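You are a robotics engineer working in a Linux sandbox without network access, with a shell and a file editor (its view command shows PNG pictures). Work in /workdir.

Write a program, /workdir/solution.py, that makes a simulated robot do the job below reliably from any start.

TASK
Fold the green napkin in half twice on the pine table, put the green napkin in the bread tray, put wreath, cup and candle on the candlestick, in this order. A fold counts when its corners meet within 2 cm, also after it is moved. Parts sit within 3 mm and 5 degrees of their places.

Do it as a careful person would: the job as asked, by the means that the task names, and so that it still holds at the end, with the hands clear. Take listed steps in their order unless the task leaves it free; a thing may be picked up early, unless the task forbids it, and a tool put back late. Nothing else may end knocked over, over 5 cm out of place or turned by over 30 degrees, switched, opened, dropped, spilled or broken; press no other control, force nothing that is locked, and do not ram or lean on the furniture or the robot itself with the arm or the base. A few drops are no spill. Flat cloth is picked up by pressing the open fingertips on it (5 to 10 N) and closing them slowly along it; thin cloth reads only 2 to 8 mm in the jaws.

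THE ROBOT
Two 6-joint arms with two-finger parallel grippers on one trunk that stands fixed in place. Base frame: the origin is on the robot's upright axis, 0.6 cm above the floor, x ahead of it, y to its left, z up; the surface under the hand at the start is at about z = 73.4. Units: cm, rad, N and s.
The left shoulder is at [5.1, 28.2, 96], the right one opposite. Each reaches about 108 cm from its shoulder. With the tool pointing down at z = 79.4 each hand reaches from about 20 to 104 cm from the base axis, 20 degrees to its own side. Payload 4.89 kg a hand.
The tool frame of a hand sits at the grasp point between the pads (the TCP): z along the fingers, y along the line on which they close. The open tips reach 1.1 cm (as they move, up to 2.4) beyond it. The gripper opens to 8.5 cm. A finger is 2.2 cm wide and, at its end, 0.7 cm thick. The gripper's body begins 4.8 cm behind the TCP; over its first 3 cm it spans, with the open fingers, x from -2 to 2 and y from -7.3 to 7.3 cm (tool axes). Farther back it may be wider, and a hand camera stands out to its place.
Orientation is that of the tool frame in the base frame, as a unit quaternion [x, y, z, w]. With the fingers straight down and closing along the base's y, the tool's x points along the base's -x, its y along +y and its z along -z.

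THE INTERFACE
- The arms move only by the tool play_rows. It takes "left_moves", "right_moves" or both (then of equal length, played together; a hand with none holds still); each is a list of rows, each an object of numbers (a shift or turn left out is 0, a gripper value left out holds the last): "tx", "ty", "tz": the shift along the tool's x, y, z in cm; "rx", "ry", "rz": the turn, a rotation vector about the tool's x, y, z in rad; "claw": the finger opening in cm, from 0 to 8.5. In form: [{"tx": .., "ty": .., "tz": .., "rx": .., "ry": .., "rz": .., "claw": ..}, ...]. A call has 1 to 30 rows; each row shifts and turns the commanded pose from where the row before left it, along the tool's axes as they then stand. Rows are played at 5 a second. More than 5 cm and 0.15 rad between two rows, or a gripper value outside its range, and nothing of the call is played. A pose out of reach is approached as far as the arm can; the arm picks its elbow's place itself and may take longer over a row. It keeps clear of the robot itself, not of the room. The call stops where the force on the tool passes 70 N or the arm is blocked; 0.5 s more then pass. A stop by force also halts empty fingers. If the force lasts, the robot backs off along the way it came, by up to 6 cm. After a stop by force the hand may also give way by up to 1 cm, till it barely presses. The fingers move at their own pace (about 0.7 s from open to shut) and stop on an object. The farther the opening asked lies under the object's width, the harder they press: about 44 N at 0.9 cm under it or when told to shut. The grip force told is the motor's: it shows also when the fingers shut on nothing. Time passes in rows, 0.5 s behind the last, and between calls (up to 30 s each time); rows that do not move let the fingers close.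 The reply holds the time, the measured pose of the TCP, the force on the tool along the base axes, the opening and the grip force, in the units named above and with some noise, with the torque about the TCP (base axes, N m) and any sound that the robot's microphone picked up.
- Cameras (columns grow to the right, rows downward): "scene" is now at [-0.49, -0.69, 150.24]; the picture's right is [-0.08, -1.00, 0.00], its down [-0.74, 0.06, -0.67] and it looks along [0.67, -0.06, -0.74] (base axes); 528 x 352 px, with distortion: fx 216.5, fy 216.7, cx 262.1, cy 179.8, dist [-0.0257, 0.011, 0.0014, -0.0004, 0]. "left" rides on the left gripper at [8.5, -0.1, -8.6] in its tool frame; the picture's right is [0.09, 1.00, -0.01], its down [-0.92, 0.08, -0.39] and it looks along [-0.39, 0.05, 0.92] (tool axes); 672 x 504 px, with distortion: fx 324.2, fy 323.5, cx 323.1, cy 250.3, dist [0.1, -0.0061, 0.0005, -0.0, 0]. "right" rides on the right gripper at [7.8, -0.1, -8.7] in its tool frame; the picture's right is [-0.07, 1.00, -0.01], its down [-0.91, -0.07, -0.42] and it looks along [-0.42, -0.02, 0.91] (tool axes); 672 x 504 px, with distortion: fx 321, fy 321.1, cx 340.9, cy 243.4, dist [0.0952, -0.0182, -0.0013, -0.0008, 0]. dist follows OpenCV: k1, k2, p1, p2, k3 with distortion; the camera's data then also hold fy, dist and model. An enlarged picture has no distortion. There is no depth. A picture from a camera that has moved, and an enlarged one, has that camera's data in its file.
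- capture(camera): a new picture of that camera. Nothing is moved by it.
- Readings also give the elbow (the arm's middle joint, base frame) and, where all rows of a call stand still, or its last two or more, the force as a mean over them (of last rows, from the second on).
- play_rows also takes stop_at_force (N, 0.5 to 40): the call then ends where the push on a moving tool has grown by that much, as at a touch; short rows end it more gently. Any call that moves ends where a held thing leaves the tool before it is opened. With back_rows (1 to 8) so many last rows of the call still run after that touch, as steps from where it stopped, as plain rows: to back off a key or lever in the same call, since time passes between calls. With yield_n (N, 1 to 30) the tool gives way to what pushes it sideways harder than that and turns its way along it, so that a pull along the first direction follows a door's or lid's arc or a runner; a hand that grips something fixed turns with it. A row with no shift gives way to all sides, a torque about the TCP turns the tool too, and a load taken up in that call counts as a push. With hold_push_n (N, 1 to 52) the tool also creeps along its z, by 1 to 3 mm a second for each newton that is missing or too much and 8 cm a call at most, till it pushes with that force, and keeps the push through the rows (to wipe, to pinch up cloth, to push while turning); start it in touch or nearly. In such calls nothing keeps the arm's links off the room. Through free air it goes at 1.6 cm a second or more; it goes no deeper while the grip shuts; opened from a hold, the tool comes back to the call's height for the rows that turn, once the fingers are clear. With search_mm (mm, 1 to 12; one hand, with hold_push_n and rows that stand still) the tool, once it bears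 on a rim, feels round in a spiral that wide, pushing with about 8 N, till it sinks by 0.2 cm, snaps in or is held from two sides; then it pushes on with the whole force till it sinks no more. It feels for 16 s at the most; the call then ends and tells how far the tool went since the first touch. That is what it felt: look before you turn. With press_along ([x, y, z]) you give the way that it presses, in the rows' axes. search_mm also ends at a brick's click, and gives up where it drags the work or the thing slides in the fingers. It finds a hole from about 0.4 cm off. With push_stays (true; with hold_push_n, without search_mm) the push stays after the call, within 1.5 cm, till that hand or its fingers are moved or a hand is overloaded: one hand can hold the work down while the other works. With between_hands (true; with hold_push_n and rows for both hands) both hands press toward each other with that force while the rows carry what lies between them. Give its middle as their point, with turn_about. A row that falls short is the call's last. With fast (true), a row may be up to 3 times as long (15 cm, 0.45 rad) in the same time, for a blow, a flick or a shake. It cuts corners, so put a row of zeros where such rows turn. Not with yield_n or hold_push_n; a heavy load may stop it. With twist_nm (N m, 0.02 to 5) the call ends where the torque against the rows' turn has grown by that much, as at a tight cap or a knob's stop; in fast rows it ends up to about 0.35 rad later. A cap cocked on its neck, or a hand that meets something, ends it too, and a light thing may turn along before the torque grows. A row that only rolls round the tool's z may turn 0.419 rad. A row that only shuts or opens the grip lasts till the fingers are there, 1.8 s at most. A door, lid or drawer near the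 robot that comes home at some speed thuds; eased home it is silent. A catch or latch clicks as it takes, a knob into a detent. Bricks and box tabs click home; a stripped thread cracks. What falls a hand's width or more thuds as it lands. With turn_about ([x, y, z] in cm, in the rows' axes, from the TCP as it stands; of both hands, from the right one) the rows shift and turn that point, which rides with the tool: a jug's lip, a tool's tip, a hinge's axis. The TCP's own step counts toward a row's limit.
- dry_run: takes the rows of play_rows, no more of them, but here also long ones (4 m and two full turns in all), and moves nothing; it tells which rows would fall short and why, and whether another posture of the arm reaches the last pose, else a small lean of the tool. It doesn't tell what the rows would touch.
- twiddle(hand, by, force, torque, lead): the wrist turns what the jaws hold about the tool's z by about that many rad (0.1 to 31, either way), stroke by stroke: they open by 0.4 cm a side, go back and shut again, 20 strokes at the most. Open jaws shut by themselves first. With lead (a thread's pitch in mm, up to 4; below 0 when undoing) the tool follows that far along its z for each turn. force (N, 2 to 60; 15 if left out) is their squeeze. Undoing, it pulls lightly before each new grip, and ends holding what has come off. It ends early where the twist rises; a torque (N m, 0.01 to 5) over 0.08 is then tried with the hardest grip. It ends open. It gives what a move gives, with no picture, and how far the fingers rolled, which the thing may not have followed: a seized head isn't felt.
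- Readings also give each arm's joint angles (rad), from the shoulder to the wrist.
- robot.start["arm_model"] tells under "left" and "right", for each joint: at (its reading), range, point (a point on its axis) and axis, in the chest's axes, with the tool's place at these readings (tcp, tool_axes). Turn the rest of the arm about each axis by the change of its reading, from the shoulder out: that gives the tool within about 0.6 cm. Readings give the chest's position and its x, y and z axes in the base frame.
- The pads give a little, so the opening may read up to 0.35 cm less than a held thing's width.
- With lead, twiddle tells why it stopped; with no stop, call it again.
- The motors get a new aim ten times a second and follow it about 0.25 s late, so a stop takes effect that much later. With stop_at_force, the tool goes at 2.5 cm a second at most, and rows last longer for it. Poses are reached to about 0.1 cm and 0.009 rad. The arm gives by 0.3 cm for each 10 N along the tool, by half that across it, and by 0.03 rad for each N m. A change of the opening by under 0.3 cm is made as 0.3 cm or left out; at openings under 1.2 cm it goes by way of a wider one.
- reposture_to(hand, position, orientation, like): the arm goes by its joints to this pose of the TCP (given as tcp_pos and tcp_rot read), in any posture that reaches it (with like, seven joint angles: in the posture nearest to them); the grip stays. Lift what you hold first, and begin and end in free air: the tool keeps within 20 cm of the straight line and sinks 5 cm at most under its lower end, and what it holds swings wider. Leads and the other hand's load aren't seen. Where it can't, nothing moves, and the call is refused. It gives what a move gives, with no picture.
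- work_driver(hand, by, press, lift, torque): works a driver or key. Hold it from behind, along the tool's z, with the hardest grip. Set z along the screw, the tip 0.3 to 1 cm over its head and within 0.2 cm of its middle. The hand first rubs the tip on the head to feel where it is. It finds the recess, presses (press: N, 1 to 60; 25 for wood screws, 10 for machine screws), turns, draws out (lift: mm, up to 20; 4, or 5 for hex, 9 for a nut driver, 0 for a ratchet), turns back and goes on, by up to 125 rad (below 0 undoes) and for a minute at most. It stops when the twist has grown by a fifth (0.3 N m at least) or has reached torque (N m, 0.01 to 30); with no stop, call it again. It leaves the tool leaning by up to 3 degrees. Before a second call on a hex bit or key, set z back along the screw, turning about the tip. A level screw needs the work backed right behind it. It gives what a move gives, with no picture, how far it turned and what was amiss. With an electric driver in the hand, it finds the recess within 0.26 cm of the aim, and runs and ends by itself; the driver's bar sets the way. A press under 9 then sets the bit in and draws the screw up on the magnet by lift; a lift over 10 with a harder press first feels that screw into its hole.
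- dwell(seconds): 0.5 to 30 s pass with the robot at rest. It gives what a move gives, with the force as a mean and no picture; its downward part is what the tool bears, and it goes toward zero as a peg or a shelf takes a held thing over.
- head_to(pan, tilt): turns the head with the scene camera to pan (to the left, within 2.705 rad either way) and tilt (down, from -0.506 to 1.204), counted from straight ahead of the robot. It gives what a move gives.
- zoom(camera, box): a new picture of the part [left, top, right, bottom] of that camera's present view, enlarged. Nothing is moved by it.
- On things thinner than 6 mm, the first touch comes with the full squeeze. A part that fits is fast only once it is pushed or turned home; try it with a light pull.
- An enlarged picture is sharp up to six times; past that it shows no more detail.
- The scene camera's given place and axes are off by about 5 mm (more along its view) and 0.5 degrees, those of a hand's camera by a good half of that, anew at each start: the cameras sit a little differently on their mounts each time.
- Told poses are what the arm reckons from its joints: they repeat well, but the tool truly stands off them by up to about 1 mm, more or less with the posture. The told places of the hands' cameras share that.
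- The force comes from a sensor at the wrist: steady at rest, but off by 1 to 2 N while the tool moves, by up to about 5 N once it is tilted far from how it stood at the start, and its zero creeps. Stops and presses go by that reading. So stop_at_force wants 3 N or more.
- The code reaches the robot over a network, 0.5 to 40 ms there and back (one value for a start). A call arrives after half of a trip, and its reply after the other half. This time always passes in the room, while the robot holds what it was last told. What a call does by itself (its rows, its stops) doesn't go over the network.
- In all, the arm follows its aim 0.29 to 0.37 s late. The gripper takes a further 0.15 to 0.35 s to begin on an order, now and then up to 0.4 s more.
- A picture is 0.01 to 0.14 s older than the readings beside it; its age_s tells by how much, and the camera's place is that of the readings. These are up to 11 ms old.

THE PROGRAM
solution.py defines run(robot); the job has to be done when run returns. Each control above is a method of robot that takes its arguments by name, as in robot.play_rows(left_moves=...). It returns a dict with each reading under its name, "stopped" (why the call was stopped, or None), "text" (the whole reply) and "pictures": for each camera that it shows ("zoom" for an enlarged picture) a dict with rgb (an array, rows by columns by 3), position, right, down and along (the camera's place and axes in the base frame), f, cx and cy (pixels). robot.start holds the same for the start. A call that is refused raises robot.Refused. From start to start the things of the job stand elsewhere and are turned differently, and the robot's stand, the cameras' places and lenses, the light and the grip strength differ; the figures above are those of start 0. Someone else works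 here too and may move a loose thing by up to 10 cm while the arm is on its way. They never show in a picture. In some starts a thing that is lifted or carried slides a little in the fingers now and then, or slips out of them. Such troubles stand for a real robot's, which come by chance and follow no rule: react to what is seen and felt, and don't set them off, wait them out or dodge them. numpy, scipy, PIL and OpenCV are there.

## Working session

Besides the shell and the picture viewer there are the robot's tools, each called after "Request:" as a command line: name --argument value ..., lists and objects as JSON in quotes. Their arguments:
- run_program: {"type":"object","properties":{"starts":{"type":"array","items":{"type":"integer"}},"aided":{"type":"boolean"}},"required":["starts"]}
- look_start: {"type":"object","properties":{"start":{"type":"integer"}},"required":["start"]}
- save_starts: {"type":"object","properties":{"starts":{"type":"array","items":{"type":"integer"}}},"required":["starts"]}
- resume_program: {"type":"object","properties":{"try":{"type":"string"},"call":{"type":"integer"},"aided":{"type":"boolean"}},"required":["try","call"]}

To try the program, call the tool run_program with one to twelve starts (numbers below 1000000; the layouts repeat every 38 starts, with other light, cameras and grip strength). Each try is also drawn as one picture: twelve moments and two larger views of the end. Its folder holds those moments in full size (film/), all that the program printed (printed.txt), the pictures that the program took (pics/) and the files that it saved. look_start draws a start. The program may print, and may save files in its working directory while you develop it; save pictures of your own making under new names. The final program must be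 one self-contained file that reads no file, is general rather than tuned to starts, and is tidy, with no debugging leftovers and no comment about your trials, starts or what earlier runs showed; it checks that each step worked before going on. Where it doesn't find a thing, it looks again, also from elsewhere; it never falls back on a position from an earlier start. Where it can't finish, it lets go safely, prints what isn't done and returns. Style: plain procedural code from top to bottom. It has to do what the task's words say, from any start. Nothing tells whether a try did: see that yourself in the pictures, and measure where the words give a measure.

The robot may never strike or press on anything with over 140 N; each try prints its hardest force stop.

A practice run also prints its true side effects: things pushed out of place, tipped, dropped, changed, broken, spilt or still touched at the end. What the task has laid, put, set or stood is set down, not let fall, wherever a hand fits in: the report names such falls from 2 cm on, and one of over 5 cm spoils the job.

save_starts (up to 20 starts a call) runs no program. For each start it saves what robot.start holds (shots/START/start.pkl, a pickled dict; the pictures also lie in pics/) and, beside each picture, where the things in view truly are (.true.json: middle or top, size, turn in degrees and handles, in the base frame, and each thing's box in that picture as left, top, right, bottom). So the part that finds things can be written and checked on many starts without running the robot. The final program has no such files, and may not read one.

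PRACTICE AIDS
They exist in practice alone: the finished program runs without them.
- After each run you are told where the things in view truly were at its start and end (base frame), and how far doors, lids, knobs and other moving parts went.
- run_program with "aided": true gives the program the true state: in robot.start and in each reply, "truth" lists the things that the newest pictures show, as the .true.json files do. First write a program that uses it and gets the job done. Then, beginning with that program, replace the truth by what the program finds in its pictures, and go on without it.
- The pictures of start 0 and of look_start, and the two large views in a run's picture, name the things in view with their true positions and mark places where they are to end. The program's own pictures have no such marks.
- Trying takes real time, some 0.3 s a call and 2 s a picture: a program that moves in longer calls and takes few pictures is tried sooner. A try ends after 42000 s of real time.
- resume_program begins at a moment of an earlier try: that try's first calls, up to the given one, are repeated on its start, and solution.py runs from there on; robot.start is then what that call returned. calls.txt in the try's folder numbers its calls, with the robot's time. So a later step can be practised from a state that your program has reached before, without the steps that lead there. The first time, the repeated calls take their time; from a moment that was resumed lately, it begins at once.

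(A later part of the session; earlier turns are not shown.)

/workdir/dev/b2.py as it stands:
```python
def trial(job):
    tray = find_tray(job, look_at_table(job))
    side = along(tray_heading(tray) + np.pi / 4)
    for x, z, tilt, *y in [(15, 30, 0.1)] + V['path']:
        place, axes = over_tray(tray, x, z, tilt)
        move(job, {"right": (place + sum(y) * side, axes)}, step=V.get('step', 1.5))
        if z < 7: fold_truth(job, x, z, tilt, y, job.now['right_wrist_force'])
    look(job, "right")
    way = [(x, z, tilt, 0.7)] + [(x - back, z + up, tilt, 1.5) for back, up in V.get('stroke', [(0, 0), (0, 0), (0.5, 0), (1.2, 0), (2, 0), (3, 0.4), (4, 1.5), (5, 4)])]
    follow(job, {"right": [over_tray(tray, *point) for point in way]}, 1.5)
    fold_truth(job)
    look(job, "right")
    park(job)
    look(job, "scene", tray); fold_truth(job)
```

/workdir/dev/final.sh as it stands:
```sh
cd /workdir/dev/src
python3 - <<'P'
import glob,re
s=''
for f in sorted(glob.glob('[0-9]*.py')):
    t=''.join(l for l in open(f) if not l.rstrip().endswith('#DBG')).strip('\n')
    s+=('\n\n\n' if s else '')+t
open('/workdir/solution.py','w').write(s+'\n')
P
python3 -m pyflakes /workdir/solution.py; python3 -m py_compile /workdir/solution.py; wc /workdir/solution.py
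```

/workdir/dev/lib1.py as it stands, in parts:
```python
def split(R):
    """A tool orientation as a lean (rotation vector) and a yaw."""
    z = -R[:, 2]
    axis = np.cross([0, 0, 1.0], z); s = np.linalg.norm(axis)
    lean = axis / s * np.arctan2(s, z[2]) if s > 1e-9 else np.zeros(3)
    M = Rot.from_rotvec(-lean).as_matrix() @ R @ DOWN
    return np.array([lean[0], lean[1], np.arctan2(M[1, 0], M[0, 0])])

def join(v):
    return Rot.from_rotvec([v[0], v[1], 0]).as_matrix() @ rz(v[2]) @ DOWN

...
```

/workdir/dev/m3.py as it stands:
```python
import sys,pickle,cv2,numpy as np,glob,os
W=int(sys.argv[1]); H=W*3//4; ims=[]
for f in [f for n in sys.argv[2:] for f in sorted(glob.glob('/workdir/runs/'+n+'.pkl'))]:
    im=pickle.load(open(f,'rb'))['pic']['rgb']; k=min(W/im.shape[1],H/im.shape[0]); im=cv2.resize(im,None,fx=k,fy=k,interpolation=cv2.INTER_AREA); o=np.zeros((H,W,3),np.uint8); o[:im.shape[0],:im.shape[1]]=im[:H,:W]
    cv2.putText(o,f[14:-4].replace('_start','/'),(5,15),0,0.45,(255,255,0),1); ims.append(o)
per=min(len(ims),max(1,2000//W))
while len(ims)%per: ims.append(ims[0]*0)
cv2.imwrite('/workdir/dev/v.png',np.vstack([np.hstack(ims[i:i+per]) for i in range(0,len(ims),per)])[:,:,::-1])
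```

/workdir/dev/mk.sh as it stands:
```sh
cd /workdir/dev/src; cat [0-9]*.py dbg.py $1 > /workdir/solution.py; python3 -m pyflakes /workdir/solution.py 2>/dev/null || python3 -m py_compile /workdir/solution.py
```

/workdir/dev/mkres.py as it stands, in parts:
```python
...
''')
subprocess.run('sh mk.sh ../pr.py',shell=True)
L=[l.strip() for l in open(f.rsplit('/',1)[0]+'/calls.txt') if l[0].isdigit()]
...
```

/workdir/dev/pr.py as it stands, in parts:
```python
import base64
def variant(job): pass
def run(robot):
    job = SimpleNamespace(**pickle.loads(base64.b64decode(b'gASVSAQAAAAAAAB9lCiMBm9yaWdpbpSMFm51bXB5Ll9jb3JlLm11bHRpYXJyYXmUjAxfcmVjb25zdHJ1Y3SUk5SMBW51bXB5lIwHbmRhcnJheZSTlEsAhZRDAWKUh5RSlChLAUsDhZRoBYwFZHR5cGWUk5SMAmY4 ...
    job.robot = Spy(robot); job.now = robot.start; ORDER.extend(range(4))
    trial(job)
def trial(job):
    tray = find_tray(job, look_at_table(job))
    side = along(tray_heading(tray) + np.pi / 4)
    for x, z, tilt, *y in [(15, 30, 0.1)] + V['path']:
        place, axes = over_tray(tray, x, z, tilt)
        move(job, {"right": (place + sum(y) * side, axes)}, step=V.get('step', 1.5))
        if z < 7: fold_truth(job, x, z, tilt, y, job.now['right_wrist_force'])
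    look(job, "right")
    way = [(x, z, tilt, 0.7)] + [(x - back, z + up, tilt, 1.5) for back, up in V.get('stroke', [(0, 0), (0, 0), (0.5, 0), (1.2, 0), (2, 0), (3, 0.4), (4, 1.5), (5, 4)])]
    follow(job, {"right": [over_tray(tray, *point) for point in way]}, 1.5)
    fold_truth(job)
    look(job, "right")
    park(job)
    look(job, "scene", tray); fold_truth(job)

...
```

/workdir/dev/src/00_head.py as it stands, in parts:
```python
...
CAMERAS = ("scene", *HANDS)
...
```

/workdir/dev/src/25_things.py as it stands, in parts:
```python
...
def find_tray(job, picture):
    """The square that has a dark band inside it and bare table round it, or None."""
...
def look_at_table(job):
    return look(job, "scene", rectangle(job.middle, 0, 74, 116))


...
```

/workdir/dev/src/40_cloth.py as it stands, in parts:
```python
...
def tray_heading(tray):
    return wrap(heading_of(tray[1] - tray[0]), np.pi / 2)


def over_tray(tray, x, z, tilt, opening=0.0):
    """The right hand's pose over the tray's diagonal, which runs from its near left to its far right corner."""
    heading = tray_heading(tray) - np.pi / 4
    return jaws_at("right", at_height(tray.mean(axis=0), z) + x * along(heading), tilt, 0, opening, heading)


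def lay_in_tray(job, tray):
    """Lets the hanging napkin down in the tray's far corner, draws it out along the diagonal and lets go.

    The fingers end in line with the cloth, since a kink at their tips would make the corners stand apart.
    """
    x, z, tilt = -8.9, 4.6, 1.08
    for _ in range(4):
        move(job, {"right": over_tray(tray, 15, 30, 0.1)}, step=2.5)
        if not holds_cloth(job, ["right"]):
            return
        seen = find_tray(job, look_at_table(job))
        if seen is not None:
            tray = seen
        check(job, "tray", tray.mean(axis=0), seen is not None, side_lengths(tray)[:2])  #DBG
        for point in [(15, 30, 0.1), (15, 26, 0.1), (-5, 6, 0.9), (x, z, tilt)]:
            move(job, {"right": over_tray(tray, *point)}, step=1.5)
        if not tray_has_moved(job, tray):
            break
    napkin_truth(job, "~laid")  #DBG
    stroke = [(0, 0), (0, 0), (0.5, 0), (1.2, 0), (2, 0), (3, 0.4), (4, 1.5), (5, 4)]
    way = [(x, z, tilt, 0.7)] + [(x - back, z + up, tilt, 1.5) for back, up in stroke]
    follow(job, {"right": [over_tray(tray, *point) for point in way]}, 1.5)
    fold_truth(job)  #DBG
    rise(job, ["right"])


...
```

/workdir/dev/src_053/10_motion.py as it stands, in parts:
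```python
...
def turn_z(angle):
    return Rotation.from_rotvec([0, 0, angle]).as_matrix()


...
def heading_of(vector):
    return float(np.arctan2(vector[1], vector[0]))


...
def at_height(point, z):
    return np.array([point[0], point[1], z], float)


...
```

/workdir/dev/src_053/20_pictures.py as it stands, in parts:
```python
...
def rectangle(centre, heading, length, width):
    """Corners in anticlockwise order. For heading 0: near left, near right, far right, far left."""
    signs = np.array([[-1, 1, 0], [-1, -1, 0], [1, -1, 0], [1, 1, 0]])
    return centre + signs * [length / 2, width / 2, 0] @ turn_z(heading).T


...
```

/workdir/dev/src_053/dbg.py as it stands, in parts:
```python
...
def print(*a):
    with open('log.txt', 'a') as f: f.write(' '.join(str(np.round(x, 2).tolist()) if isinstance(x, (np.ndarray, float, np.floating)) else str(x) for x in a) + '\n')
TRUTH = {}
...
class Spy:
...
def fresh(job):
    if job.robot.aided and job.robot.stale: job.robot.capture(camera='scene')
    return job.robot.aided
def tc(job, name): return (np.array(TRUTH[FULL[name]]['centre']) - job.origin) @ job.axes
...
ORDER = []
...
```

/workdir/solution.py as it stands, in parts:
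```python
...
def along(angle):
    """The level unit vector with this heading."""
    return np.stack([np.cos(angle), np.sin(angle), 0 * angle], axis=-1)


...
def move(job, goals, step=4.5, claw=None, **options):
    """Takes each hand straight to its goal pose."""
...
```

```bash
cd /workdir/dev && cat $(ls -d ../runs/* | tail -1)/log.txt
```

```text
t 188.9 FOLD 25.0,-30.3,7.8 25.0,-29.8,8.1 25.0,-29.8,8.0 24.4,-30.5,8.0 | pairs 0.6 0.1 max 0.85 top 8.1 -5 6 0.9 [] [2.0, 0.4, -0.3]
t 190.0 FOLD 23.8,-28.5,5.9 23.7,-28.0,6.2 23.8,-28.0,6.1 23.1,-28.6,6.1 | pairs 0.7 0.1 max 0.86 top 6.2 -7 4.6 1.08 [] [2.2, -0.3, -0.3]
t 191.3 FOLD 25.8,-26.9,5.8 25.6,-26.3,6.1 25.7,-26.4,6.0 25.1,-27.0,6.0 | pairs 0.7 0.2 max 0.86 top 6.1 -7.3 4.6 1.08 [2.5] [2.1, -0.4, -0.8]
t 192.8 FOLD 21.4,-29.5,5.9 21.3,-28.9,6.1 21.4,-29.0,6.1 20.7,-29.5,6.1 | pairs 0.7 0.1 max 0.86 top 6.1 -7.6 4.6 1.08 [-2.5] [2.7, 0.6, -0.9]
t 194.3 FOLD 25.4,-26.3,5.8 25.3,-25.8,6.1 25.4,-25.8,6.0 24.7,-26.5,6.0 | pairs 0.7 0.1 max 0.92 top 6.1 -7.9 4.6 1.08 [2.5] [2.1, 0.2, -0.5]
t 195.9 FOLD 21.1,-29.0,5.9 21.0,-28.4,6.1 21.0,-28.5,6.0 20.5,-29.0,6.1 | pairs 0.6 0.1 max 0.85 top 6.1 -8.2 4.6 1.08 [-2.5] [2.4, 0.2, -0.4]
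t 197.5 FOLD 23.9,-26.8,5.9 23.7,-26.2,6.2 23.8,-26.2,6.1 23.2,-26.9,6.1 | pairs 0.7 0.1 max 0.92 top 6.2 -8.5 4.6 1.08 [1] [1.8, 0.1, -0.9]
t 198.4 FOLD 22.8,-27.0,5.8 22.7,-26.4,6.0 22.7,-26.4,6.0 22.2,-27.1,6.0 | pairs 0.6 0.0 max 0.85 top 6.0 -8.9 4.6 1.08 [] [2.4, 0.3, -0.5]
t 201.0 FOLD 22.1,-25.7,1.3 22.0,-25.0,1.3 21.7,-25.0,1.3 21.3,-25.8,1.5 | pairs 0.8 0.3 max 1.08 top 4.6
t 205.4 FOLD 22.1,-25.7,1.3 22.0,-25.0,1.3 21.7,-25.0,1.4 21.3,-25.8,1.5 | pairs 0.8 0.3 max 1.08 top 4.6
```

```bash
cd /workdir/dev && cat > mkres2.py <<'P'
"""mkres2.py body.py 'V.update(...)' : debug build that resumes at the tray with the frame from the truth"""
import sys,subprocess
body=open(sys.argv[1]).read().replace('tray = find_tray(job, look_at_table(job))',"tray = rectangle(at_height(tc(job, 'tray'), 1.5), np.radians(TRUTH['bread tray']['yaw']) - heading_of(job.axes[:, 0]), 27.5, 27.5)")
open('pr.py','w').write(f'''
def variant(job): pass
def run(robot):
    job = SimpleNamespace(robot=Spy(robot), now=robot.start, gains=dict.fromkeys(CAMERAS, 1.0), mount_error=dict.fromkeys(CAMERAS, np.zeros(6)))
    job.robot.aided = True; fresh(job); ORDER.extend(range(4))
    tb = TRUTH['pine table_top']; F = turn_z(np.radians(tb['yaw'] + 180)); O = np.array(tb['top']) - 35 * F[:, 0]; O -= F[:, 1] * (O @ F[:, 1])
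    job.origin, job.axes = O, F
    trial(job)
{body}
{sys.argv[2]}
''')
subprocess.run('sh mk.sh ../pr.py',shell=True)
P
python3 - <<'P'
import glob,re
for d in sorted(glob.glob('/workdir/runs/057*')):
    L=[l.split() for l in open(d+'/calls.txt') if l[0].isdigit()]
    s=''.join(l[3][0] for l in L)
    print(d[14:],[(L[m.end(1)-1][0],len(m[1])) for m in re.finditer(r'czcc(p{7,9})cp{4}cp{2,4}c',s)])
P
python3 mkres2.py b2.py "V.update(path=[(15,26,0.1),(-5,6,0.9),(-8.9,4.6,1.08)])"
```

```text
057_start1976 []
057_start1977 []
057_start1978 []
057_start1979 []
057_start1980 []
057_start1981 []
057_start1982 []
057_start1983 []
057_start1984 []
057_start1985 []
057_start1986 []
057_start1987 []
```

```bash
cd /workdir/dev && python3 - <<'P'
import glob,re
for d in sorted(glob.glob('/workdir/runs/057*')):
    L=[l.split() for l in open(d+'/calls.txt') if l[0].isdigit()]
    s=''.join(l[3][0] for l in L)
    if '1976' in d: print(s)
    print(d[14:],[(L[m.end(1)-1][:2],len(m[1])) for m in re.finditer(r'czcc(p{7,9})czp{4}czp{2,4}c',s)])
P
```

```text
hcccpczpccpccpccpccpccppppczczcczczczczccdppczccdpppczccppddddppppppczccppccppppppczccczczczccdppczccdpppczccppdddddddddddppppppczccppccpccppppppczccczczczczczccdppczccdppppczccpppppppczppppczpppczczdpczczpcdpczpczppppczpczpczpppppdppczczppcdpczpczppppczpczpppppczpcdpczdpczdpczpppppdpppczczpczczpczczpczczppczczpppczczp
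057_start1976 [(['184', '170.1'], 7)]
057_start1977 [(['200', '182.4'], 7)]
057_start1978 [(['205', '259.6'], 7)]
057_start1979 [(['172', '176.6'], 7)]
057_start1980 [(['195', '260.2'], 7)]
057_start1981 [(['174', '170.2'], 7)]
057_start1982 [(['202', '256.7'], 7)]
057_start1983 [(['211', '258.4'], 7)]
057_start1984 [(['187', '179.8'], 7)]
057_start1985 [(['184', '177.2'], 7)]
057_start1986 [(['170', '169.8'], 7)]
057_start1987 [(['227', '319.1'], 7)]
```

Request:
resume_program --try "057_start1976" --call 184 --aided true

```text
start 1976: the program ran to its end; ended at 185 s after 15 calls; force stops 0; side effects: none; picture: runs/059_start1976/film.png
truly, at the start (base frame, cm): green napkin middle [70.9, -5.0, 73.5], its own corners [[51.1, 15.1, 73.5], [50.8, -24.9, 73.5], [90.8, -25.2, 73.5], [91.1, 14.8, 73.5]], 100% lying open; pine table top [77.3, -55.2, 73.4], turned 177.0 degrees; bread tray top [60.7, -39.4, 74.1], turned -92.0 degrees; brass candlestick middle [91.0, 24.1, 78.3], turned -118.0 degrees; leaf wreath middle [70.6, 32.0, 74.2], turned -85.0 degrees; drip cup middle [74.2, 22.1, 74.2], turned -80.0 degrees; red candle middle [57.7, 27.0, 74.9], turned 93.0 degrees; bread tray middle [60.7, -39.4, 74.8], turned -92.0 degrees; candle rest middle [57.6, 27.4, 74.0], turned -82.0 degrees
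truly, at the end (base frame, cm): green napkin middle [59.9, -38.8, 74.7], its own corners [[52.6, -30.3, 75.6], [51.6, -30.3, 74.6], [50.6, -30.0, 74.4], [51.9, -30.5, 75.9]], 25% lying open; pine table top [77.3, -55.2, 73.4], turned 177.0 degrees; bread tray top [60.7, -39.4, 74.1], turned -92.0 degrees; brass candlestick middle [91.0, 24.1, 78.3], turned -118.0 degrees; leaf wreath middle [70.6, 32.0, 74.2], turned -85.0 degrees; drip cup middle [74.2, 22.1, 74.2], turned -80.0 degrees; red candle middle [57.7, 27.0, 74.9], turned 93.0 degrees
```

```bash
cd /workdir/dev && d=$(ls -d ../runs/* | tail -1); tail -3 $d/log.txt; cat $d/printed.txt | tail -5; python3 mkres2.py b2.py "V.update(path=[(15,26,0.1),(-5,6,0.9),(-7,4.6,1.08),(-7.3,4.6,1.08,2.5),(-7.6,4.6,1.08,-2.5),(-7.9,4.6,1.08,2.5),(-8.2,4.6,1.08,-2.5),(-8.5,4.6,1.08,1),(-8.9,4.6,1.08)])"
```

```text
t 178.4 FOLD 9.6,-28.3,5.8 9.4,-28.3,5.9 8.9,-27.8,6.2 9.0,-28.3,6.1 | pairs 0.7 0.7 max 0.88 top 6.2 -8.9 4.6 1.08 [] [0.3, -1.1, 0.4]
t 180.8 FOLD 9.0,-27.5,2.2 8.0,-27.6,1.2 7.0,-27.3,1.1 8.3,-27.7,2.5 | pairs 0.8 1.0 max 2.30 top 5.7
t 185.1 FOLD 9.0,-27.5,2.2 8.0,-27.6,1.2 7.0,-27.3,1.0 8.3,-27.7,2.5 | pairs 0.8 1.1 max 2.35 top 5.7
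```

Request:
resume_program --try "057_start1976" --call 184 --aided true

```text
start 1976: the program ran to its end; ended at 192 s after 27 calls; force stops 0; side effects: none; picture: runs/060_start1976/film.png
truly, at the start (base frame, cm): green napkin middle [70.9, -5.0, 73.5], its own corners [[51.1, 15.1, 73.5], [50.8, -24.9, 73.5], [90.8, -25.2, 73.5], [91.1, 14.8, 73.5]], 100% lying open; pine table top [77.3, -55.2, 73.4], turned 177.0 degrees; bread tray top [60.7, -39.4, 74.1], turned -92.0 degrees; brass candlestick middle [91.0, 24.1, 78.3], turned -118.0 degrees; leaf wreath middle [70.6, 32.0, 74.2], turned -85.0 degrees; drip cup middle [74.2, 22.1, 74.2], turned -80.0 degrees; red candle middle [57.7, 27.0, 74.9], turned 93.0 degrees; bread tray middle [60.7, -39.4, 74.8], turned -92.0 degrees; candle rest middle [57.6, 27.4, 74.0], turned -82.0 degrees
truly, at the end (base frame, cm): green napkin middle [59.7, -38.5, 74.8], its own corners [[52.5, -29.9, 75.7], [51.8, -29.9, 75.8], [51.1, -29.7, 76.2], [51.7, -30.1, 75.9]], 25% lying open; pine table top [77.3, -55.2, 73.4], turned 177.0 degrees; bread tray top [60.7, -39.4, 74.1], turned -92.0 degrees; brass candlestick middle [91.0, 24.1, 78.3], turned -118.0 degrees; leaf wreath middle [70.6, 32.0, 74.2], turned -85.0 degrees; drip cup middle [74.2, 22.1, 74.2], turned -80.0 degrees; red candle middle [57.7, 27.0, 74.9], turned 93.0 degrees
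```

```bash
cd /workdir/dev && d=$(ls -d ../runs/* | tail -1); tail -3 $d/log.txt; python3 m3.py 660 '058*/00[234]*' '059*/00*' '060*/00*'
```

```text
t 185.8 FOLD 9.6,-28.3,5.9 9.3,-28.4,5.9 8.9,-27.8,6.2 9.0,-28.4,6.1 | pairs 0.6 0.7 max 0.84 top 6.2 -8.9 4.6 1.08 [] [0.3, -0.5, 0.4]
t 188.2 FOLD 8.9,-27.1,2.3 8.2,-27.1,2.4 7.5,-27.0,2.8 8.1,-27.4,2.5 | pairs 0.8 0.8 max 1.50 top 5.8
t 192.5 FOLD 8.9,-27.1,2.3 8.2,-27.1,2.4 7.5,-27.0,2.8 8.1,-27.4,2.5 | pairs 0.8 0.8 max 1.50 top 5.8
```

View /workdir/dev/v.png

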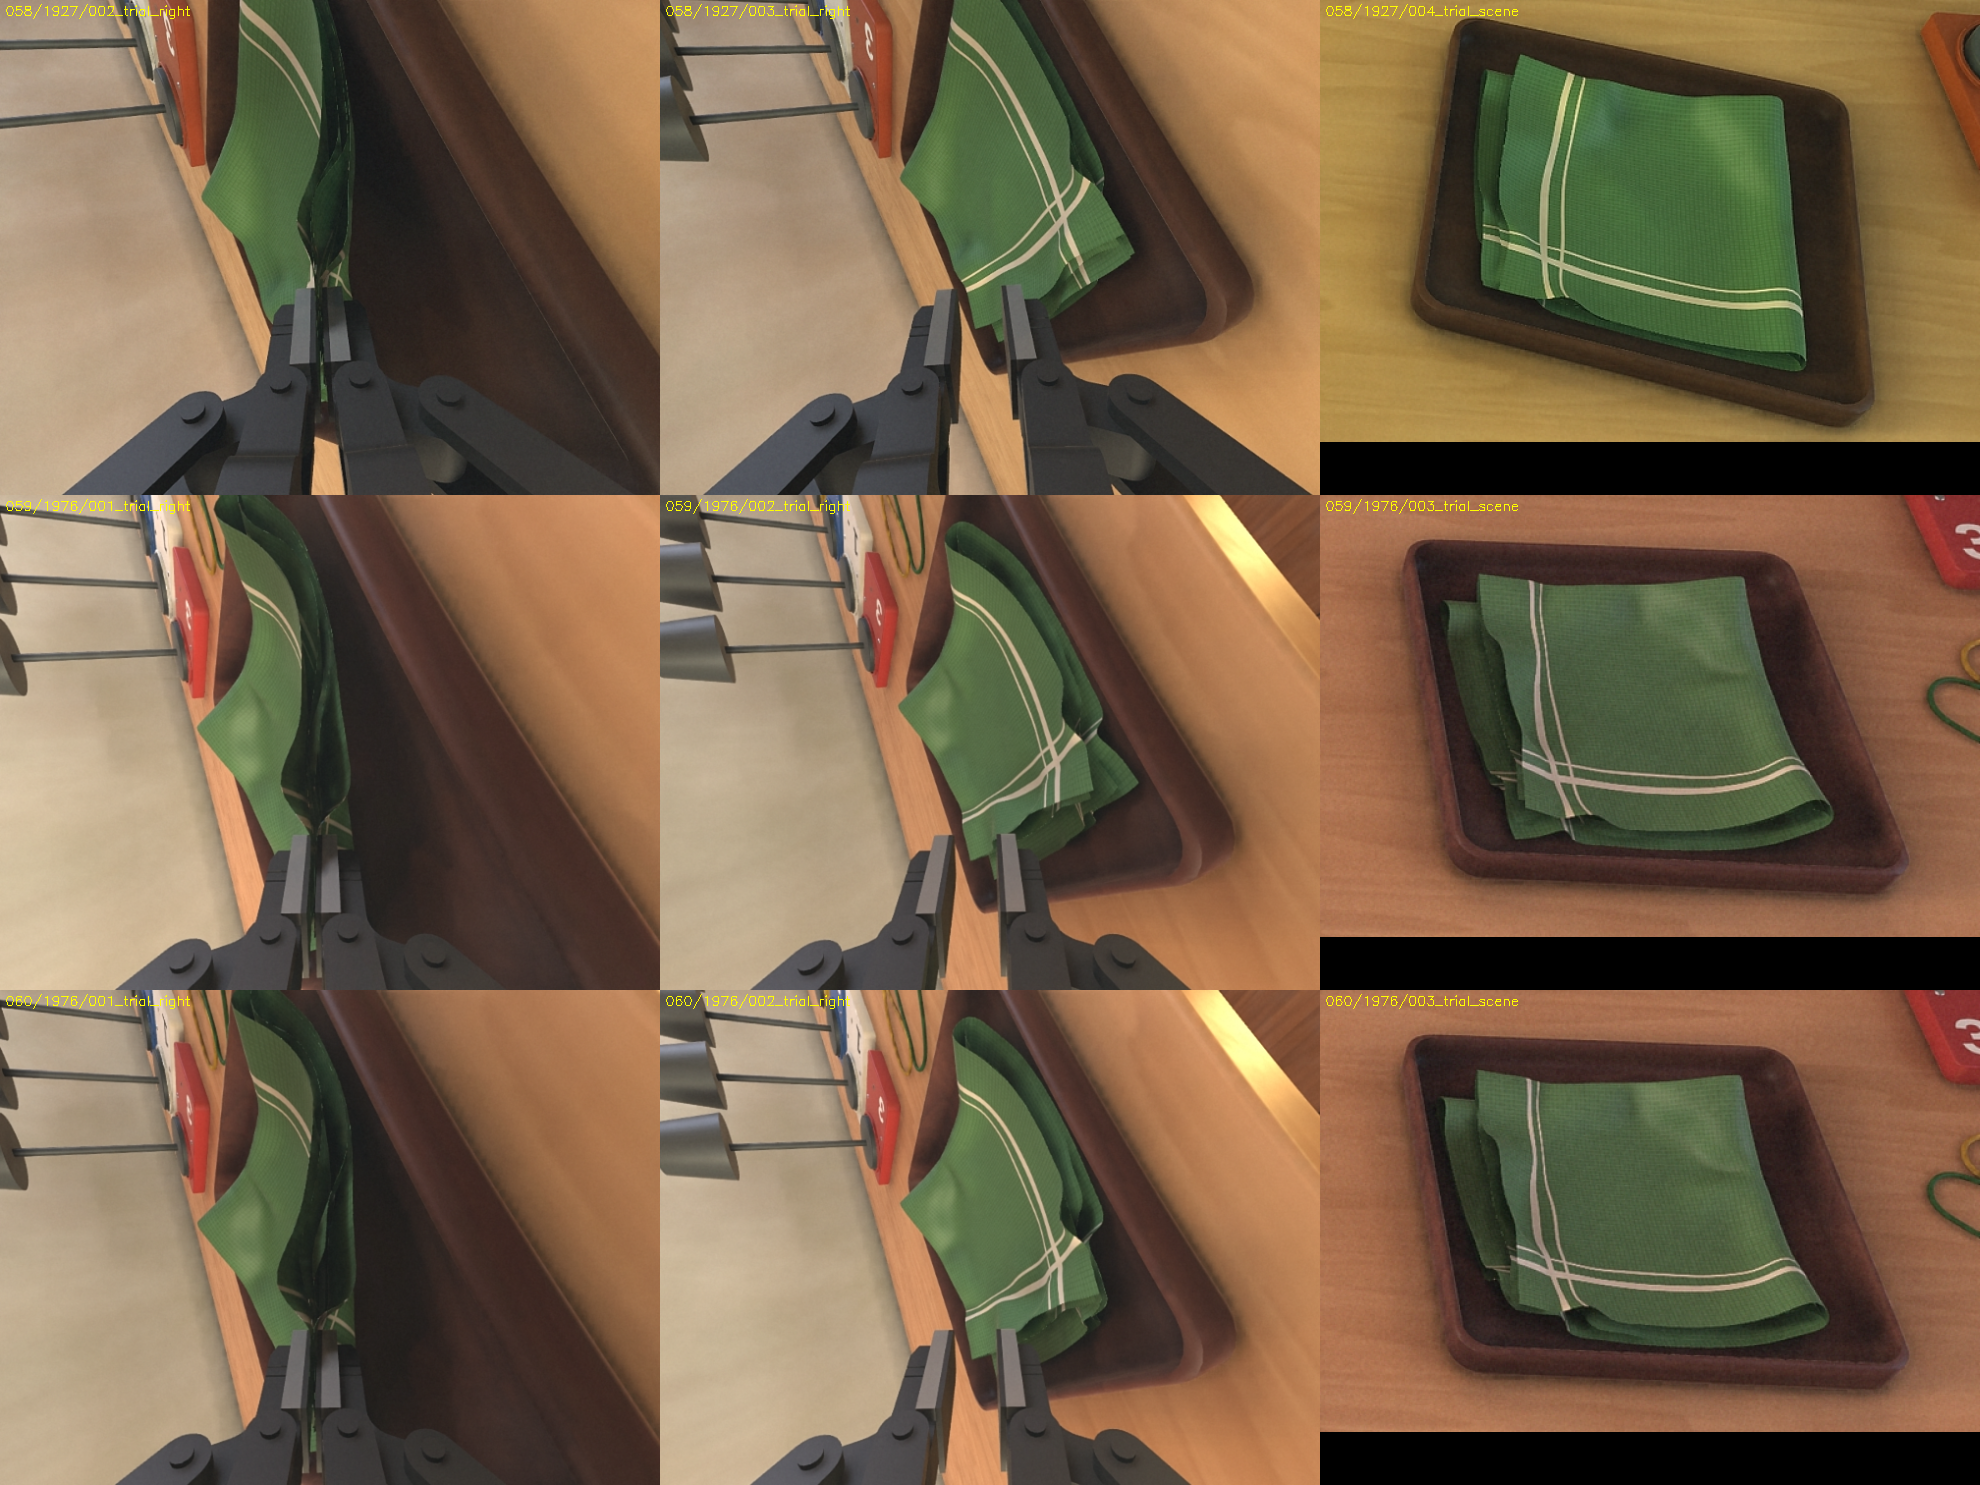

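```bash
cd /workdir/dev && python3 - <<'P'
def sub(p,a,b):
    s=open(p).read()
    if b in s and a not in s: return
    assert s.count(a)==1,(a,s.count(a)); open(p,'w').write(s.replace(a,b))
p='src/40_cloth.py'
sub(p,'''(-5, 6, 0.9), (x, z, tilt)]:
            move(job, {"right": over_tray(tray, *point)}, step=1.5)
''','''(-5, 6, 0.9), (x + 1.9, z, tilt)]:
            move(job, {"right": over_tray(tray, *point)}, step=1.5)
        across = along(tray_heading(tray) + np.pi / 4)
        for ahead, aside in [(1.6, 2.5), (1.3, -2.5), (1, 2.5), (0.7, -2.5), (0.4, 1), (0, 0)]:   # swaying settles the layers
            move(job, {"right": over_tray(tray + aside * across, x + ahead, z, tilt)}, step=1.5)
''')
sub(p,'x, z, tilt = -8.9, 4.6, 1.08','x, z, tilt = -8.7, 4.6, 1.08')
P
sh final.sh 2>/dev/null; python3 lint.py; cp /workdir/solution.py final_061.py; diff final_057.py final_061.py
```

```text
 1353  8068 63302 /workdir/solution.py
unused top {'run'}
969 126         for ahead, aside in [(1.6, 2.5), (1.3, -2.5), (1, 2.5), (0.7, -2.5), (0.4, 1), (0, 0)]:   # swaying settles the layers
958c958
<     x, z, tilt = -8.9, 4.6, 1.08
---
>     x, z, tilt = -8.7, 4.6, 1.08
966c966
<         for point in [(15, 30, 0.1), (15, 26, 0.1), (-5, 6, 0.9), (x, z, tilt)]:
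---
>         for point in [(15, 30, 0.1), (15, 26, 0.1), (-5, 6, 0.9), (x + 1.9, z, tilt)]:
967a968,970
>         across = along(tray_heading(tray) + np.pi / 4)
>         for ahead, aside in [(1.6, 2.5), (1.3, -2.5), (1, 2.5), (0.7, -2.5), (0.4, 1), (0, 0)]:   # swaying settles the layers
>             move(job, {"right": over_tray(tray + aside * across, x + ahead, z, tilt)}, step=1.5)
```

Request:
run_program --starts '[1988,1989,1990,1991,1992,1993,1994,1995,1996,1997,1998,1999]'

```text
start 1988: the program ran to its end; ended at 327 s after 333 calls; force stops 0; side effects: none; picture: runs/061_start1988/film.png
truly, at the start (base frame, cm): green napkin middle [64.5, 8.7, 74.3], its own corners [[45.0, 29.2, 74.3], [44.1, -10.8, 74.3], [84.1, -11.8, 74.3], [85.0, 28.2, 74.3]], 100% lying open; pine table top [74.9, -43.9, 74.3], turned 179.0 degrees; bread tray top [68.5, -30.4, 74.9], turned -90.0 degrees; brass candlestick middle [88.9, 40.5, 79.0], turned 21.0 degrees; leaf wreath middle [61.1, 34.8, 75.0], turned 1.0 degrees; drip cup middle [74.9, 42.2, 75.0], turned 166.0 degrees; red candle middle [51.1, 36.0, 75.6], turned -171.0 degrees; candle rest middle [51.0, 36.3, 74.8], turned -80.0 degrees; bread tray middle [68.5, -30.4, 75.6], turned -90.0 degrees
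truly, at the end (base frame, cm): green napkin middle [67.4, -30.6, 75.5], its own corners [[60.3, -21.2, 75.2], [60.3, -21.4, 75.1], [59.6, -21.1, 75.1], [59.8, -22.3, 75.7]], 24% lying open; pine table top [74.9, -43.9, 74.3], turned 179.0 degrees; bread tray top [68.5, -30.4, 74.9], turned -90.0 degrees; brass candlestick middle [88.9, 40.5, 79.0], turned 21.0 degrees; leaf wreath middle [88.8, 40.4, 76.0], turned 1.0 degrees; drip cup middle [88.9, 40.5, 82.0], turned 166.0 degrees; red candle middle [88.9, 40.5, 88.2], turned -55.0 degrees
truly, parts that move: door lever turns from 0 (shut) to 40 (open) degrees: -0 at the start, -0 to -0 on the way, -0 at the end

start 1989: the program ran to its end; ended at 315 s after 332 calls; force stops 0; side effects: none; picture: runs/061_start1989/film.png
truly, at the start (base frame, cm): green napkin middle [77.2, 5.5, 73.2], its own corners [[55.3, 23.5, 73.2], [59.2, -16.3, 73.2], [99.0, -12.5, 73.2], [95.2, 27.3, 73.2]], 100% lying open; pine table top [85.3, -43.6, 73.2], turned -176.0 degrees; bread tray top [76.9, -29.5, 73.8], turned -85.0 degrees; brass candlestick middle [88.4, 36.5, 77.8], turned 124.0 degrees; leaf wreath middle [64.1, 41.2, 73.9], turned -77.0 degrees; drip cup middle [65.7, 32.6, 73.9], turned -111.0 degrees; red candle middle [49.5, 36.2, 74.5], turned 89.0 degrees; candle rest middle [49.5, 36.6, 73.7], turned -91.0 degrees
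truly, at the end (base frame, cm): green napkin middle [75.7, -28.7, 74.5], its own corners [[67.5, -20.7, 75.5], [66.8, -20.9, 74.7], [67.1, -20.8, 74.3], [67.9, -21.0, 75.5]], 23% lying open; pine table top [85.3, -43.6, 73.2], turned -176.0 degrees; bread tray top [76.9, -29.5, 73.8], turned -85.0 degrees; brass candlestick middle [88.4, 36.5, 77.8], turned 124.0 degrees; leaf wreath middle [88.5, 36.5, 74.9], turned -77.0 degrees; drip cup middle [88.4, 36.5, 80.8], turned -110.0 degrees; red candle middle [88.4, 36.5, 87.0], turned -47.0 degrees
truly, parts that move: door lever turns from 0 (shut) to 40 (open) degrees: -0 at the start, -0 to -0 on the way, -0 at the end

start 1990: the program ran to its end; ended at 421 s after 353 calls; force stops 0; side effects: none; picture: runs/061_start1990/film.png
truly, at the start (base frame, cm): green napkin middle [64.3, 5.0, 73.3], its own corners [[43.7, 24.3, 73.3], [45.0, -15.6, 73.3], [84.9, -14.4, 73.3], [83.6, 25.6, 73.3]], 100% lying open; pine table top [74.3, -44.5, 73.3], turned 179.0 degrees; bread tray top [69.8, -31.5, 73.8], turned -99.0 degrees; brass candlestick middle [89.1, 32.9, 77.9], turned -72.0 degrees; leaf wreath middle [59.5, 36.1, 74.0], turned -85.0 degrees; drip cup middle [74.2, 30.2, 74.0], turned -152.0 degrees; red candle middle [47.0, 39.5, 74.6], turned 87.0 degrees; candle rest middle [47.0, 39.9, 73.8], turned -93.0 degrees; bread tray middle [69.8, -31.5, 74.4], turned -99.0 degrees
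truly, at the end (base frame, cm): green napkin middle [69.4, -33.1, 74.7], its own corners [[62.8, -23.9, 76.9], [64.3, -23.8, 77.1], [62.4, -23.6, 76.8], [62.5, -23.7, 77.2]], 23% lying open; pine table top [74.3, -44.5, 73.3], turned 179.0 degrees; bread tray top [69.7, -33.6, 73.8], turned -99.0 degrees; brass candlestick middle [89.1, 32.9, 77.9], turned -72.0 degrees; leaf wreath middle [89.3, 32.9, 74.9], turned -85.0 degrees; drip cup middle [89.0, 32.9, 80.9], turned -152.0 degrees; red candle middle [89.0, 33.0, 87.1], turned -53.0 degrees
truly, parts that move: door lever turns from 0 (shut) to 40 (open) degrees: -0 at the start, -0 to -0 on the way, -0 at the end

start 1991: the program ran to its end; ended at 343 s after 351 calls; force stops 0; side effects: none; picture: runs/061_start1991/film.png
truly, at the start (base frame, cm): green napkin middle [65.1, -1.2, 74.7], its own corners [[46.1, 19.8, 74.7], [44.2, -20.2, 74.7], [84.1, -22.1, 74.7], [86.1, 17.8, 74.7]], 100% lying open; pine table top [71.5, -50.3, 74.7], turned 178.0 degrees; bread tray top [67.1, -37.3, 75.3], turned -85.0 degrees; brass candlestick middle [78.3, 38.3, 79.6], turned 20.0 degrees; leaf wreath middle [61.3, 36.7, 75.5], turned 84.0 degrees; drip cup middle [62.8, 27.4, 75.5], turned 175.0 degrees; red candle middle [47.7, 33.1, 76.0], turned -11.0 degrees; candle rest middle [49.0, 33.3, 75.2], turned -155.0 degrees; bread tray middle [67.1, -37.3, 76.0], turned -85.0 degrees
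truly, at the end (base frame, cm): green napkin middle [66.3, -37.0, 76.2], its own corners [[57.6, -30.0, 77.1], [57.9, -29.3, 77.0], [57.5, -29.0, 77.1], [56.9, -29.9, 77.4]], 24% lying open; pine table top [71.5, -50.3, 74.7], turned 178.0 degrees; bread tray top [67.1, -37.3, 75.3], turned -85.0 degrees; brass candlestick middle [78.2, 38.3, 79.6], turned 20.0 degrees; leaf wreath middle [78.2, 38.2, 76.5], turned 83.0 degrees; drip cup middle [78.2, 38.2, 82.7], turned 175.0 degrees; red candle middle [78.2, 38.3, 89.1], turned -45.0 degrees
truly, parts that move: door lever turns from 0 (shut) to 40 (open) degrees: -0 at the start, -0 to -0 on the way, -0 at the end

start 1992: the program ran to its end; ended at 320 s after 318 calls; force stops 0; side effects: none; picture: runs/061_start1992/film.png
truly, at the start (base frame, cm): green napkin middle [69.9, -9.0, 75.0], its own corners [[51.0, 12.0, 75.0], [49.0, -27.9, 75.0], [88.9, -30.0, 75.0], [90.9, 10.0, 75.0]], 100% lying open; pine table top [68.0, -59.4, 75.0], turned 174.0 degrees; bread tray top [61.8, -45.6, 75.5], turned -89.0 degrees; brass candlestick middle [87.1, 24.9, 79.9], turned 179.0 degrees; leaf wreath middle [58.1, 26.3, 75.7], turned -122.0 degrees; drip cup middle [75.2, 29.0, 75.7], turned -24.0 degrees; red candle middle [48.1, 22.0, 76.3], turned -97.0 degrees; candle rest middle [48.2, 21.6, 75.5], turned -57.0 degrees; bread tray middle [61.8, -45.6, 76.2], turned -89.0 degrees
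truly, at the end (base frame, cm): green napkin middle [61.2, -45.1, 76.1], its own corners [[53.7, -35.9, 76.2], [53.9, -35.5, 76.1], [53.4, -35.4, 75.8], [53.5, -36.2, 76.4]], 24% lying open; pine table top [68.0, -59.4, 75.0], turned 174.0 degrees; bread tray top [61.8, -45.6, 75.5], turned -89.0 degrees; brass candlestick middle [87.1, 24.9, 79.9], turned 179.0 degrees; leaf wreath middle [87.2, 24.8, 76.7], turned -122.0 degrees; drip cup middle [87.1, 24.8, 83.0], turned -24.0 degrees; red candle middle [87.0, 24.9, 89.5], turned -58.0 degrees
truly, parts that move: door lever turns from 0 (shut) to 40 (open) degrees: -0 at the start, -0 to -0 on the way, -0 at the end

start 1993: the program ran to its end; ended at 331 s after 316 calls; force stops 0; side effects: none; picture: runs/061_start1993/film.png
truly, at the start (base frame, cm): green napkin middle [62.5, -3.6, 73.3], its own corners [[45.0, 18.6, 73.3], [40.3, -21.1, 73.3], [80.0, -25.8, 73.3], [84.7, 13.9, 73.3]], 100% lying open; pine table top [69.0, -55.2, 73.3], turned 174.0 degrees; bread tray top [54.7, -40.1, 73.9], turned -94.0 degrees; brass candlestick middle [90.5, 23.3, 77.9], turned -46.0 degrees; leaf wreath middle [76.5, 22.8, 74.0], turned 99.0 degrees; drip cup middle [61.7, 25.3, 74.0], turned -22.0 degrees; red candle middle [48.1, 27.9, 74.6], turned 170.0 degrees; bread tray middle [54.7, -40.1, 74.5], turned -94.0 degrees; candle rest middle [48.2, 28.3, 73.8], turned -100.0 degrees
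truly, at the end (base frame, cm): green napkin middle [54.3, -39.5, 74.4], its own corners [[46.7, -30.8, 74.1], [46.6, -31.2, 73.9], [46.1, -30.5, 73.9], [46.0, -31.0, 74.0]], 25% lying open; pine table top [69.0, -55.2, 73.3], turned 174.0 degrees; bread tray top [54.7, -40.1, 73.9], turned -94.0 degrees; brass candlestick middle [90.5, 23.3, 77.9], turned -46.0 degrees; leaf wreath middle [90.6, 23.4, 74.9], turned 99.0 degrees; drip cup middle [90.6, 23.3, 80.9], turned -26.0 degrees; red candle middle [90.6, 23.3, 87.0], turned -56.0 degrees; candle rest middle [48.2, 28.3, 73.8], turned -100.0 degrees
truly, parts that move: door lever turns from 0 (shut) to 40 (open) degrees: -0 at the start, -0 to -0 on the way, -0 at the end

start 1994: the program ran to its end; ended at 420 s after 343 calls; force stops 0; side effects: none; picture: runs/061_start1994/film.png
truly, at the start (base frame, cm): green napkin middle [64.2, -1.8, 74.1], its own corners [[45.1, 19.1, 74.1], [43.3, -20.9, 74.1], [83.3, -22.7, 74.1], [85.1, 17.3, 74.1]], 100% lying open; pine table top [69.8, -51.3, 74.0], turned 177.0 degrees; bread tray top [56.4, -36.5, 74.6], turned -95.0 degrees; brass candlestick middle [78.8, 26.4, 78.8], turned 177.0 degrees; leaf wreath middle [56.5, 38.5, 74.8], turned 56.0 degrees; drip cup middle [59.3, 25.5, 74.8], turned -88.0 degrees; red candle middle [47.2, 31.6, 75.3], turned 170.0 degrees; candle rest middle [47.8, 32.3, 74.6], turned -43.0 degrees; bread tray middle [56.4, -36.5, 75.3], turned -95.0 degrees
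truly, at the end (base frame, cm): green napkin middle [55.8, -37.9, 75.4], its own corners [[48.6, -28.9, 76.0], [48.6, -28.8, 76.0], [48.5, -28.4, 75.9], [48.3, -28.8, 76.1]], 24% lying open; pine table top [69.8, -51.3, 74.0], turned 177.0 degrees; bread tray top [56.3, -38.5, 74.6], turned -95.0 degrees; brass candlestick middle [69.1, 26.6, 78.8], turned 179.0 degrees; leaf wreath middle [69.2, 26.6, 75.8], turned 56.0 degrees; drip cup middle [69.2, 26.6, 81.9], turned -88.0 degrees; red candle middle [69.1, 26.6, 88.2], turned -64.0 degrees

start 1995: the program ran to its end; ended at 353 s after 346 calls; force stops 0; side effects: none; picture: runs/061_start1995/film.png
truly, at the start (base frame, cm): green napkin middle [71.9, -10.3, 73.3], its own corners [[50.6, 8.3, 73.3], [53.4, -31.6, 73.3], [93.3, -28.8, 73.3], [90.5, 11.1, 73.3]], 100% lying open; pine table top [83.1, -60.3, 73.2], turned -180.0 degrees; bread tray top [64.4, -49.2, 73.9], turned -88.0 degrees; brass candlestick middle [93.3, 25.7, 78.1], turned -135.0 degrees; leaf wreath middle [72.6, 25.9, 74.0], turned -111.0 degrees; drip cup middle [73.5, 15.5, 74.0], turned -85.0 degrees; red candle middle [54.1, 23.0, 74.6], turned 70.0 degrees; candle rest middle [54.8, 24.2, 73.8], turned -60.0 degrees
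truly, at the end (base frame, cm): green napkin middle [64.6, -49.3, 74.4], its own corners [[56.0, -40.8, 74.0], [55.9, -41.4, 74.0], [54.9, -41.5, 74.1], [55.6, -40.7, 74.2]], 24% lying open; pine table top [83.1, -60.3, 73.2], turned -180.0 degrees; bread tray top [64.4, -49.2, 73.9], turned -88.0 degrees; brass candlestick middle [93.3, 25.7, 78.1], turned -135.0 degrees; leaf wreath middle [93.4, 25.6, 75.0], turned -111.0 degrees; drip cup middle [93.3, 25.7, 81.2], turned -86.0 degrees; red candle middle [93.3, 25.7, 87.5], turned -53.0 degrees; candle rest middle [54.8, 24.2, 73.8], turned -60.0 degrees
truly, parts that move: door lever turns from 0 (shut) to 40 (open) degrees: -0 at the start, -0 to -0 on the way, -0 at the end

start 1996: the program ran to its end; ended at 353 s after 368 calls; force stops 0; side effects: none; picture: runs/061_start1996/film.png
truly, at the start (base frame, cm): green napkin middle [58.7, 8.0, 74.1], its own corners [[38.6, 28.0, 74.1], [38.7, -12.0, 74.1], [78.7, -11.9, 74.1], [78.6, 28.1, 74.1]], 100% lying open; pine table top [68.1, -42.3, 74.1], turned -178.0 degrees; bread tray top [49.5, -30.5, 74.7], turned -92.0 degrees; brass candlestick middle [83.6, 38.7, 79.0], turned -178.0 degrees; leaf wreath middle [48.1, 45.8, 74.9], turned 19.0 degrees; drip cup middle [65.1, 32.8, 74.9], turned 147.0 degrees; red candle middle [38.6, 41.5, 75.5], turned 92.0 degrees; candle rest middle [38.6, 41.9, 74.6], turned -88.0 degrees; bread tray middle [49.5, -30.5, 75.4], turned -92.0 degrees
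truly, at the end (base frame, cm): green napkin middle [49.1, -29.8, 75.6], its own corners [[40.9, -21.9, 77.5], [41.2, -22.2, 76.7], [40.3, -22.2, 76.9], [40.6, -22.5, 77.5]], 24% lying open; pine table top [68.1, -42.3, 74.1], turned -178.0 degrees; bread tray top [49.5, -30.5, 74.7], turned -92.0 degrees; brass candlestick middle [84.2, 44.4, 79.0], turned -178.0 degrees; leaf wreath middle [84.4, 44.4, 75.9], turned 21.0 degrees; drip cup middle [84.3, 44.4, 82.2], turned 146.0 degrees; red candle middle [84.2, 44.4, 88.8], turned -54.0 degrees; bread tray middle [49.5, -30.5, 75.4], turned -92.0 degrees
truly, parts that move: door lever turns from 0 (shut) to 40 (open) degrees: -0 at the start, -0 to -0 on the way, -0 at the end

start 1997: the program ran to its end; ended at 316 s after 329 calls; force stops 0; side effects: none; picture: runs/061_start1997/film.png
truly, at the start (base frame, cm): green napkin middle [53.4, 6.7, 74.6], its own corners [[32.7, 26.0, 74.6], [34.0, -14.0, 74.6], [74.0, -12.6, 74.6], [72.7, 27.3, 74.6]], 100% lying open; pine table top [67.5, -43.1, 74.6], turned -179.0 degrees; bread tray top [49.7, -29.4, 75.2], turned -86.0 degrees; brass candlestick middle [72.6, 35.0, 79.5], turned -108.0 degrees; leaf wreath middle [52.4, 44.0, 75.4], turned 26.0 degrees; drip cup middle [51.2, 34.6, 75.4], turned -62.0 degrees; red candle middle [37.4, 35.0, 76.0], turned 164.0 degrees; candle rest middle [37.2, 35.8, 75.2], turned -63.0 degrees; bread tray middle [49.7, -29.4, 75.8], turned -86.0 degrees
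truly, at the end (base frame, cm): green napkin middle [49.0, -29.3, 75.9], its own corners [[41.6, -20.5, 75.6], [41.3, -21.0, 75.6], [41.2, -20.5, 75.4], [40.8, -20.6, 76.2]], 24% lying open; pine table top [67.5, -43.1, 74.6], turned -179.0 degrees; bread tray top [49.7, -29.4, 75.2], turned -86.0 degrees; brass candlestick middle [72.6, 35.0, 79.5], turned -108.0 degrees; leaf wreath middle [72.5, 34.9, 76.4], turned 22.0 degrees; drip cup middle [72.7, 35.0, 82.7], turned -65.0 degrees; red candle middle [72.6, 35.0, 89.2], turned -59.0 degrees; bread tray middle [49.7, -29.4, 75.8], turned -86.0 degrees

start 1998: the program ran to its end; ended at 322 s after 324 calls; force stops 0; side effects: none; picture: runs/061_start1998/film.png
truly, at the start (base frame, cm): green napkin middle [69.6, -4.9, 74.5], its own corners [[51.4, 16.7, 74.5], [48.0, -23.1, 74.5], [87.9, -26.5, 74.5], [91.2, 13.4, 74.5]], 100% lying open; pine table top [70.5, -56.5, 74.5], turned 174.0 degrees; bread tray top [54.6, -42.6, 75.1], turned -100.0 degrees; brass candlestick middle [89.5, 26.6, 79.3], turned 67.0 degrees; leaf wreath middle [77.7, 27.3, 75.2], turned -104.0 degrees; drip cup middle [63.4, 21.1, 75.2], turned -101.0 degrees; red candle middle [55.6, 28.2, 75.7], turned -28.0 degrees; candle rest middle [56.9, 29.4, 75.0], turned -73.0 degrees; bread tray middle [54.6, -42.6, 75.7], turned -100.0 degrees
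truly, at the end (base frame, cm): green napkin middle [54.2, -42.5, 75.6], its own corners [[47.9, -32.1, 75.2], [48.1, -32.4, 75.1], [47.7, -32.4, 75.1], [47.6, -32.3, 75.2]], 25% lying open; pine table top [70.5, -56.5, 74.5], turned 174.0 degrees; bread tray top [54.6, -42.6, 75.1], turned -100.0 degrees; brass candlestick middle [89.5, 26.6, 79.3], turned 67.0 degrees; leaf wreath middle [89.6, 26.6, 76.2], turned -105.0 degrees; drip cup middle [89.6, 26.6, 82.4], turned -101.0 degrees; red candle middle [89.5, 26.5, 88.7], turned -29.0 degrees; candle rest middle [56.9, 29.4, 75.0], turned -73.0 degrees
truly, parts that move: door lever turns from 0 (shut) to 40 (open) degrees: -0 at the start, -0 to -0 on the way, -0 at the end

start 1999: the program ran to its end; ended at 330 s after 336 calls; force stops 0; side effects: none; picture: runs/061_start1999/film.png
truly, at the start (base frame, cm): green napkin middle [69.9, -6.3, 73.8], its own corners [[51.0, 14.7, 73.8], [48.9, -25.2, 73.8], [88.9, -27.3, 73.8], [91.0, 12.6, 73.8]], 100% lying open; pine table top [77.2, -57.7, 73.8], turned 177.0 degrees; bread tray top [65.9, -44.0, 74.4], turned -87.0 degrees; brass candlestick middle [97.0, 19.3, 78.7], turned 85.0 degrees; leaf wreath middle [77.5, 27.7, 74.6], turned -101.0 degrees; drip cup middle [80.8, 17.1, 74.6], turned 71.0 degrees; red candle middle [64.6, 23.0, 75.2], turned -160.0 degrees; candle rest middle [64.4, 23.3, 74.3], turned -69.0 degrees; bread tray middle [65.9, -44.0, 75.1], turned -87.0 degrees
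truly, at the end (base frame, cm): green napkin middle [65.4, -44.1, 75.0], its own corners [[57.1, -35.9, 75.7], [57.1, -36.6, 75.5], [57.0, -35.8, 74.6], [56.8, -36.0, 75.7]], 24% lying open; pine table top [77.2, -57.7, 73.8], turned 177.0 degrees; bread tray top [65.9, -44.0, 74.4], turned -87.0 degrees; brass candlestick middle [95.0, 11.2, 78.7], turned 85.0 degrees; leaf wreath middle [94.9, 11.1, 75.6], turned -102.0 degrees; drip cup middle [95.0, 11.2, 81.8], turned 70.0 degrees; red candle middle [95.1, 11.2, 88.3], turned -57.0 degrees
```

```bash
cd /workdir/dev && python3 - <<'P'
p='src/40_cloth.py'; s=open(p).read()
s=s.replace('''        across = along(tray_heading(tray) + np.pi / 4)
''','''        across = along(tray_heading(tray) + np.pi / 4)   # swaying this way settles the layers on each other
''').replace('''(0, 0)]:   # swaying settles the layers
''','''(0, 0)]:
''')
open(p,'w').write(s)
P
sh final.sh 2>/dev/null; python3 lint.py; cp /workdir/solution.py final_062.py; diff final_061.py final_062.py; grep -nE "DBG|truth|pickle|open\(|print\(|V\.get|dbg" /workdir/solution.py; cat ../runs/061*/printed.txt ../runs/057*/printed.txt | sort | uniq -c
```

```text
 1353  8073 63325 /workdir/solution.py
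unused top {'run'}
968,969c968,969
<         across = along(tray_heading(tray) + np.pi / 4)
<         for ahead, aside in [(1.6, 2.5), (1.3, -2.5), (1, 2.5), (0.7, -2.5), (0.4, 1), (0, 0)]:   # swaying settles the layers
---
>         across = along(tray_heading(tray) + np.pi / 4)   # swaying this way settles the layers on each other
>         for ahead, aside in [(1.6, 2.5), (1.3, -2.5), (1, 2.5), (0.7, -2.5), (0.4, 1), (0, 0)]:
1351:        print(f"Stopped because {trouble}. Not done: {', '.join(name for name, _ in steps)}.")
```

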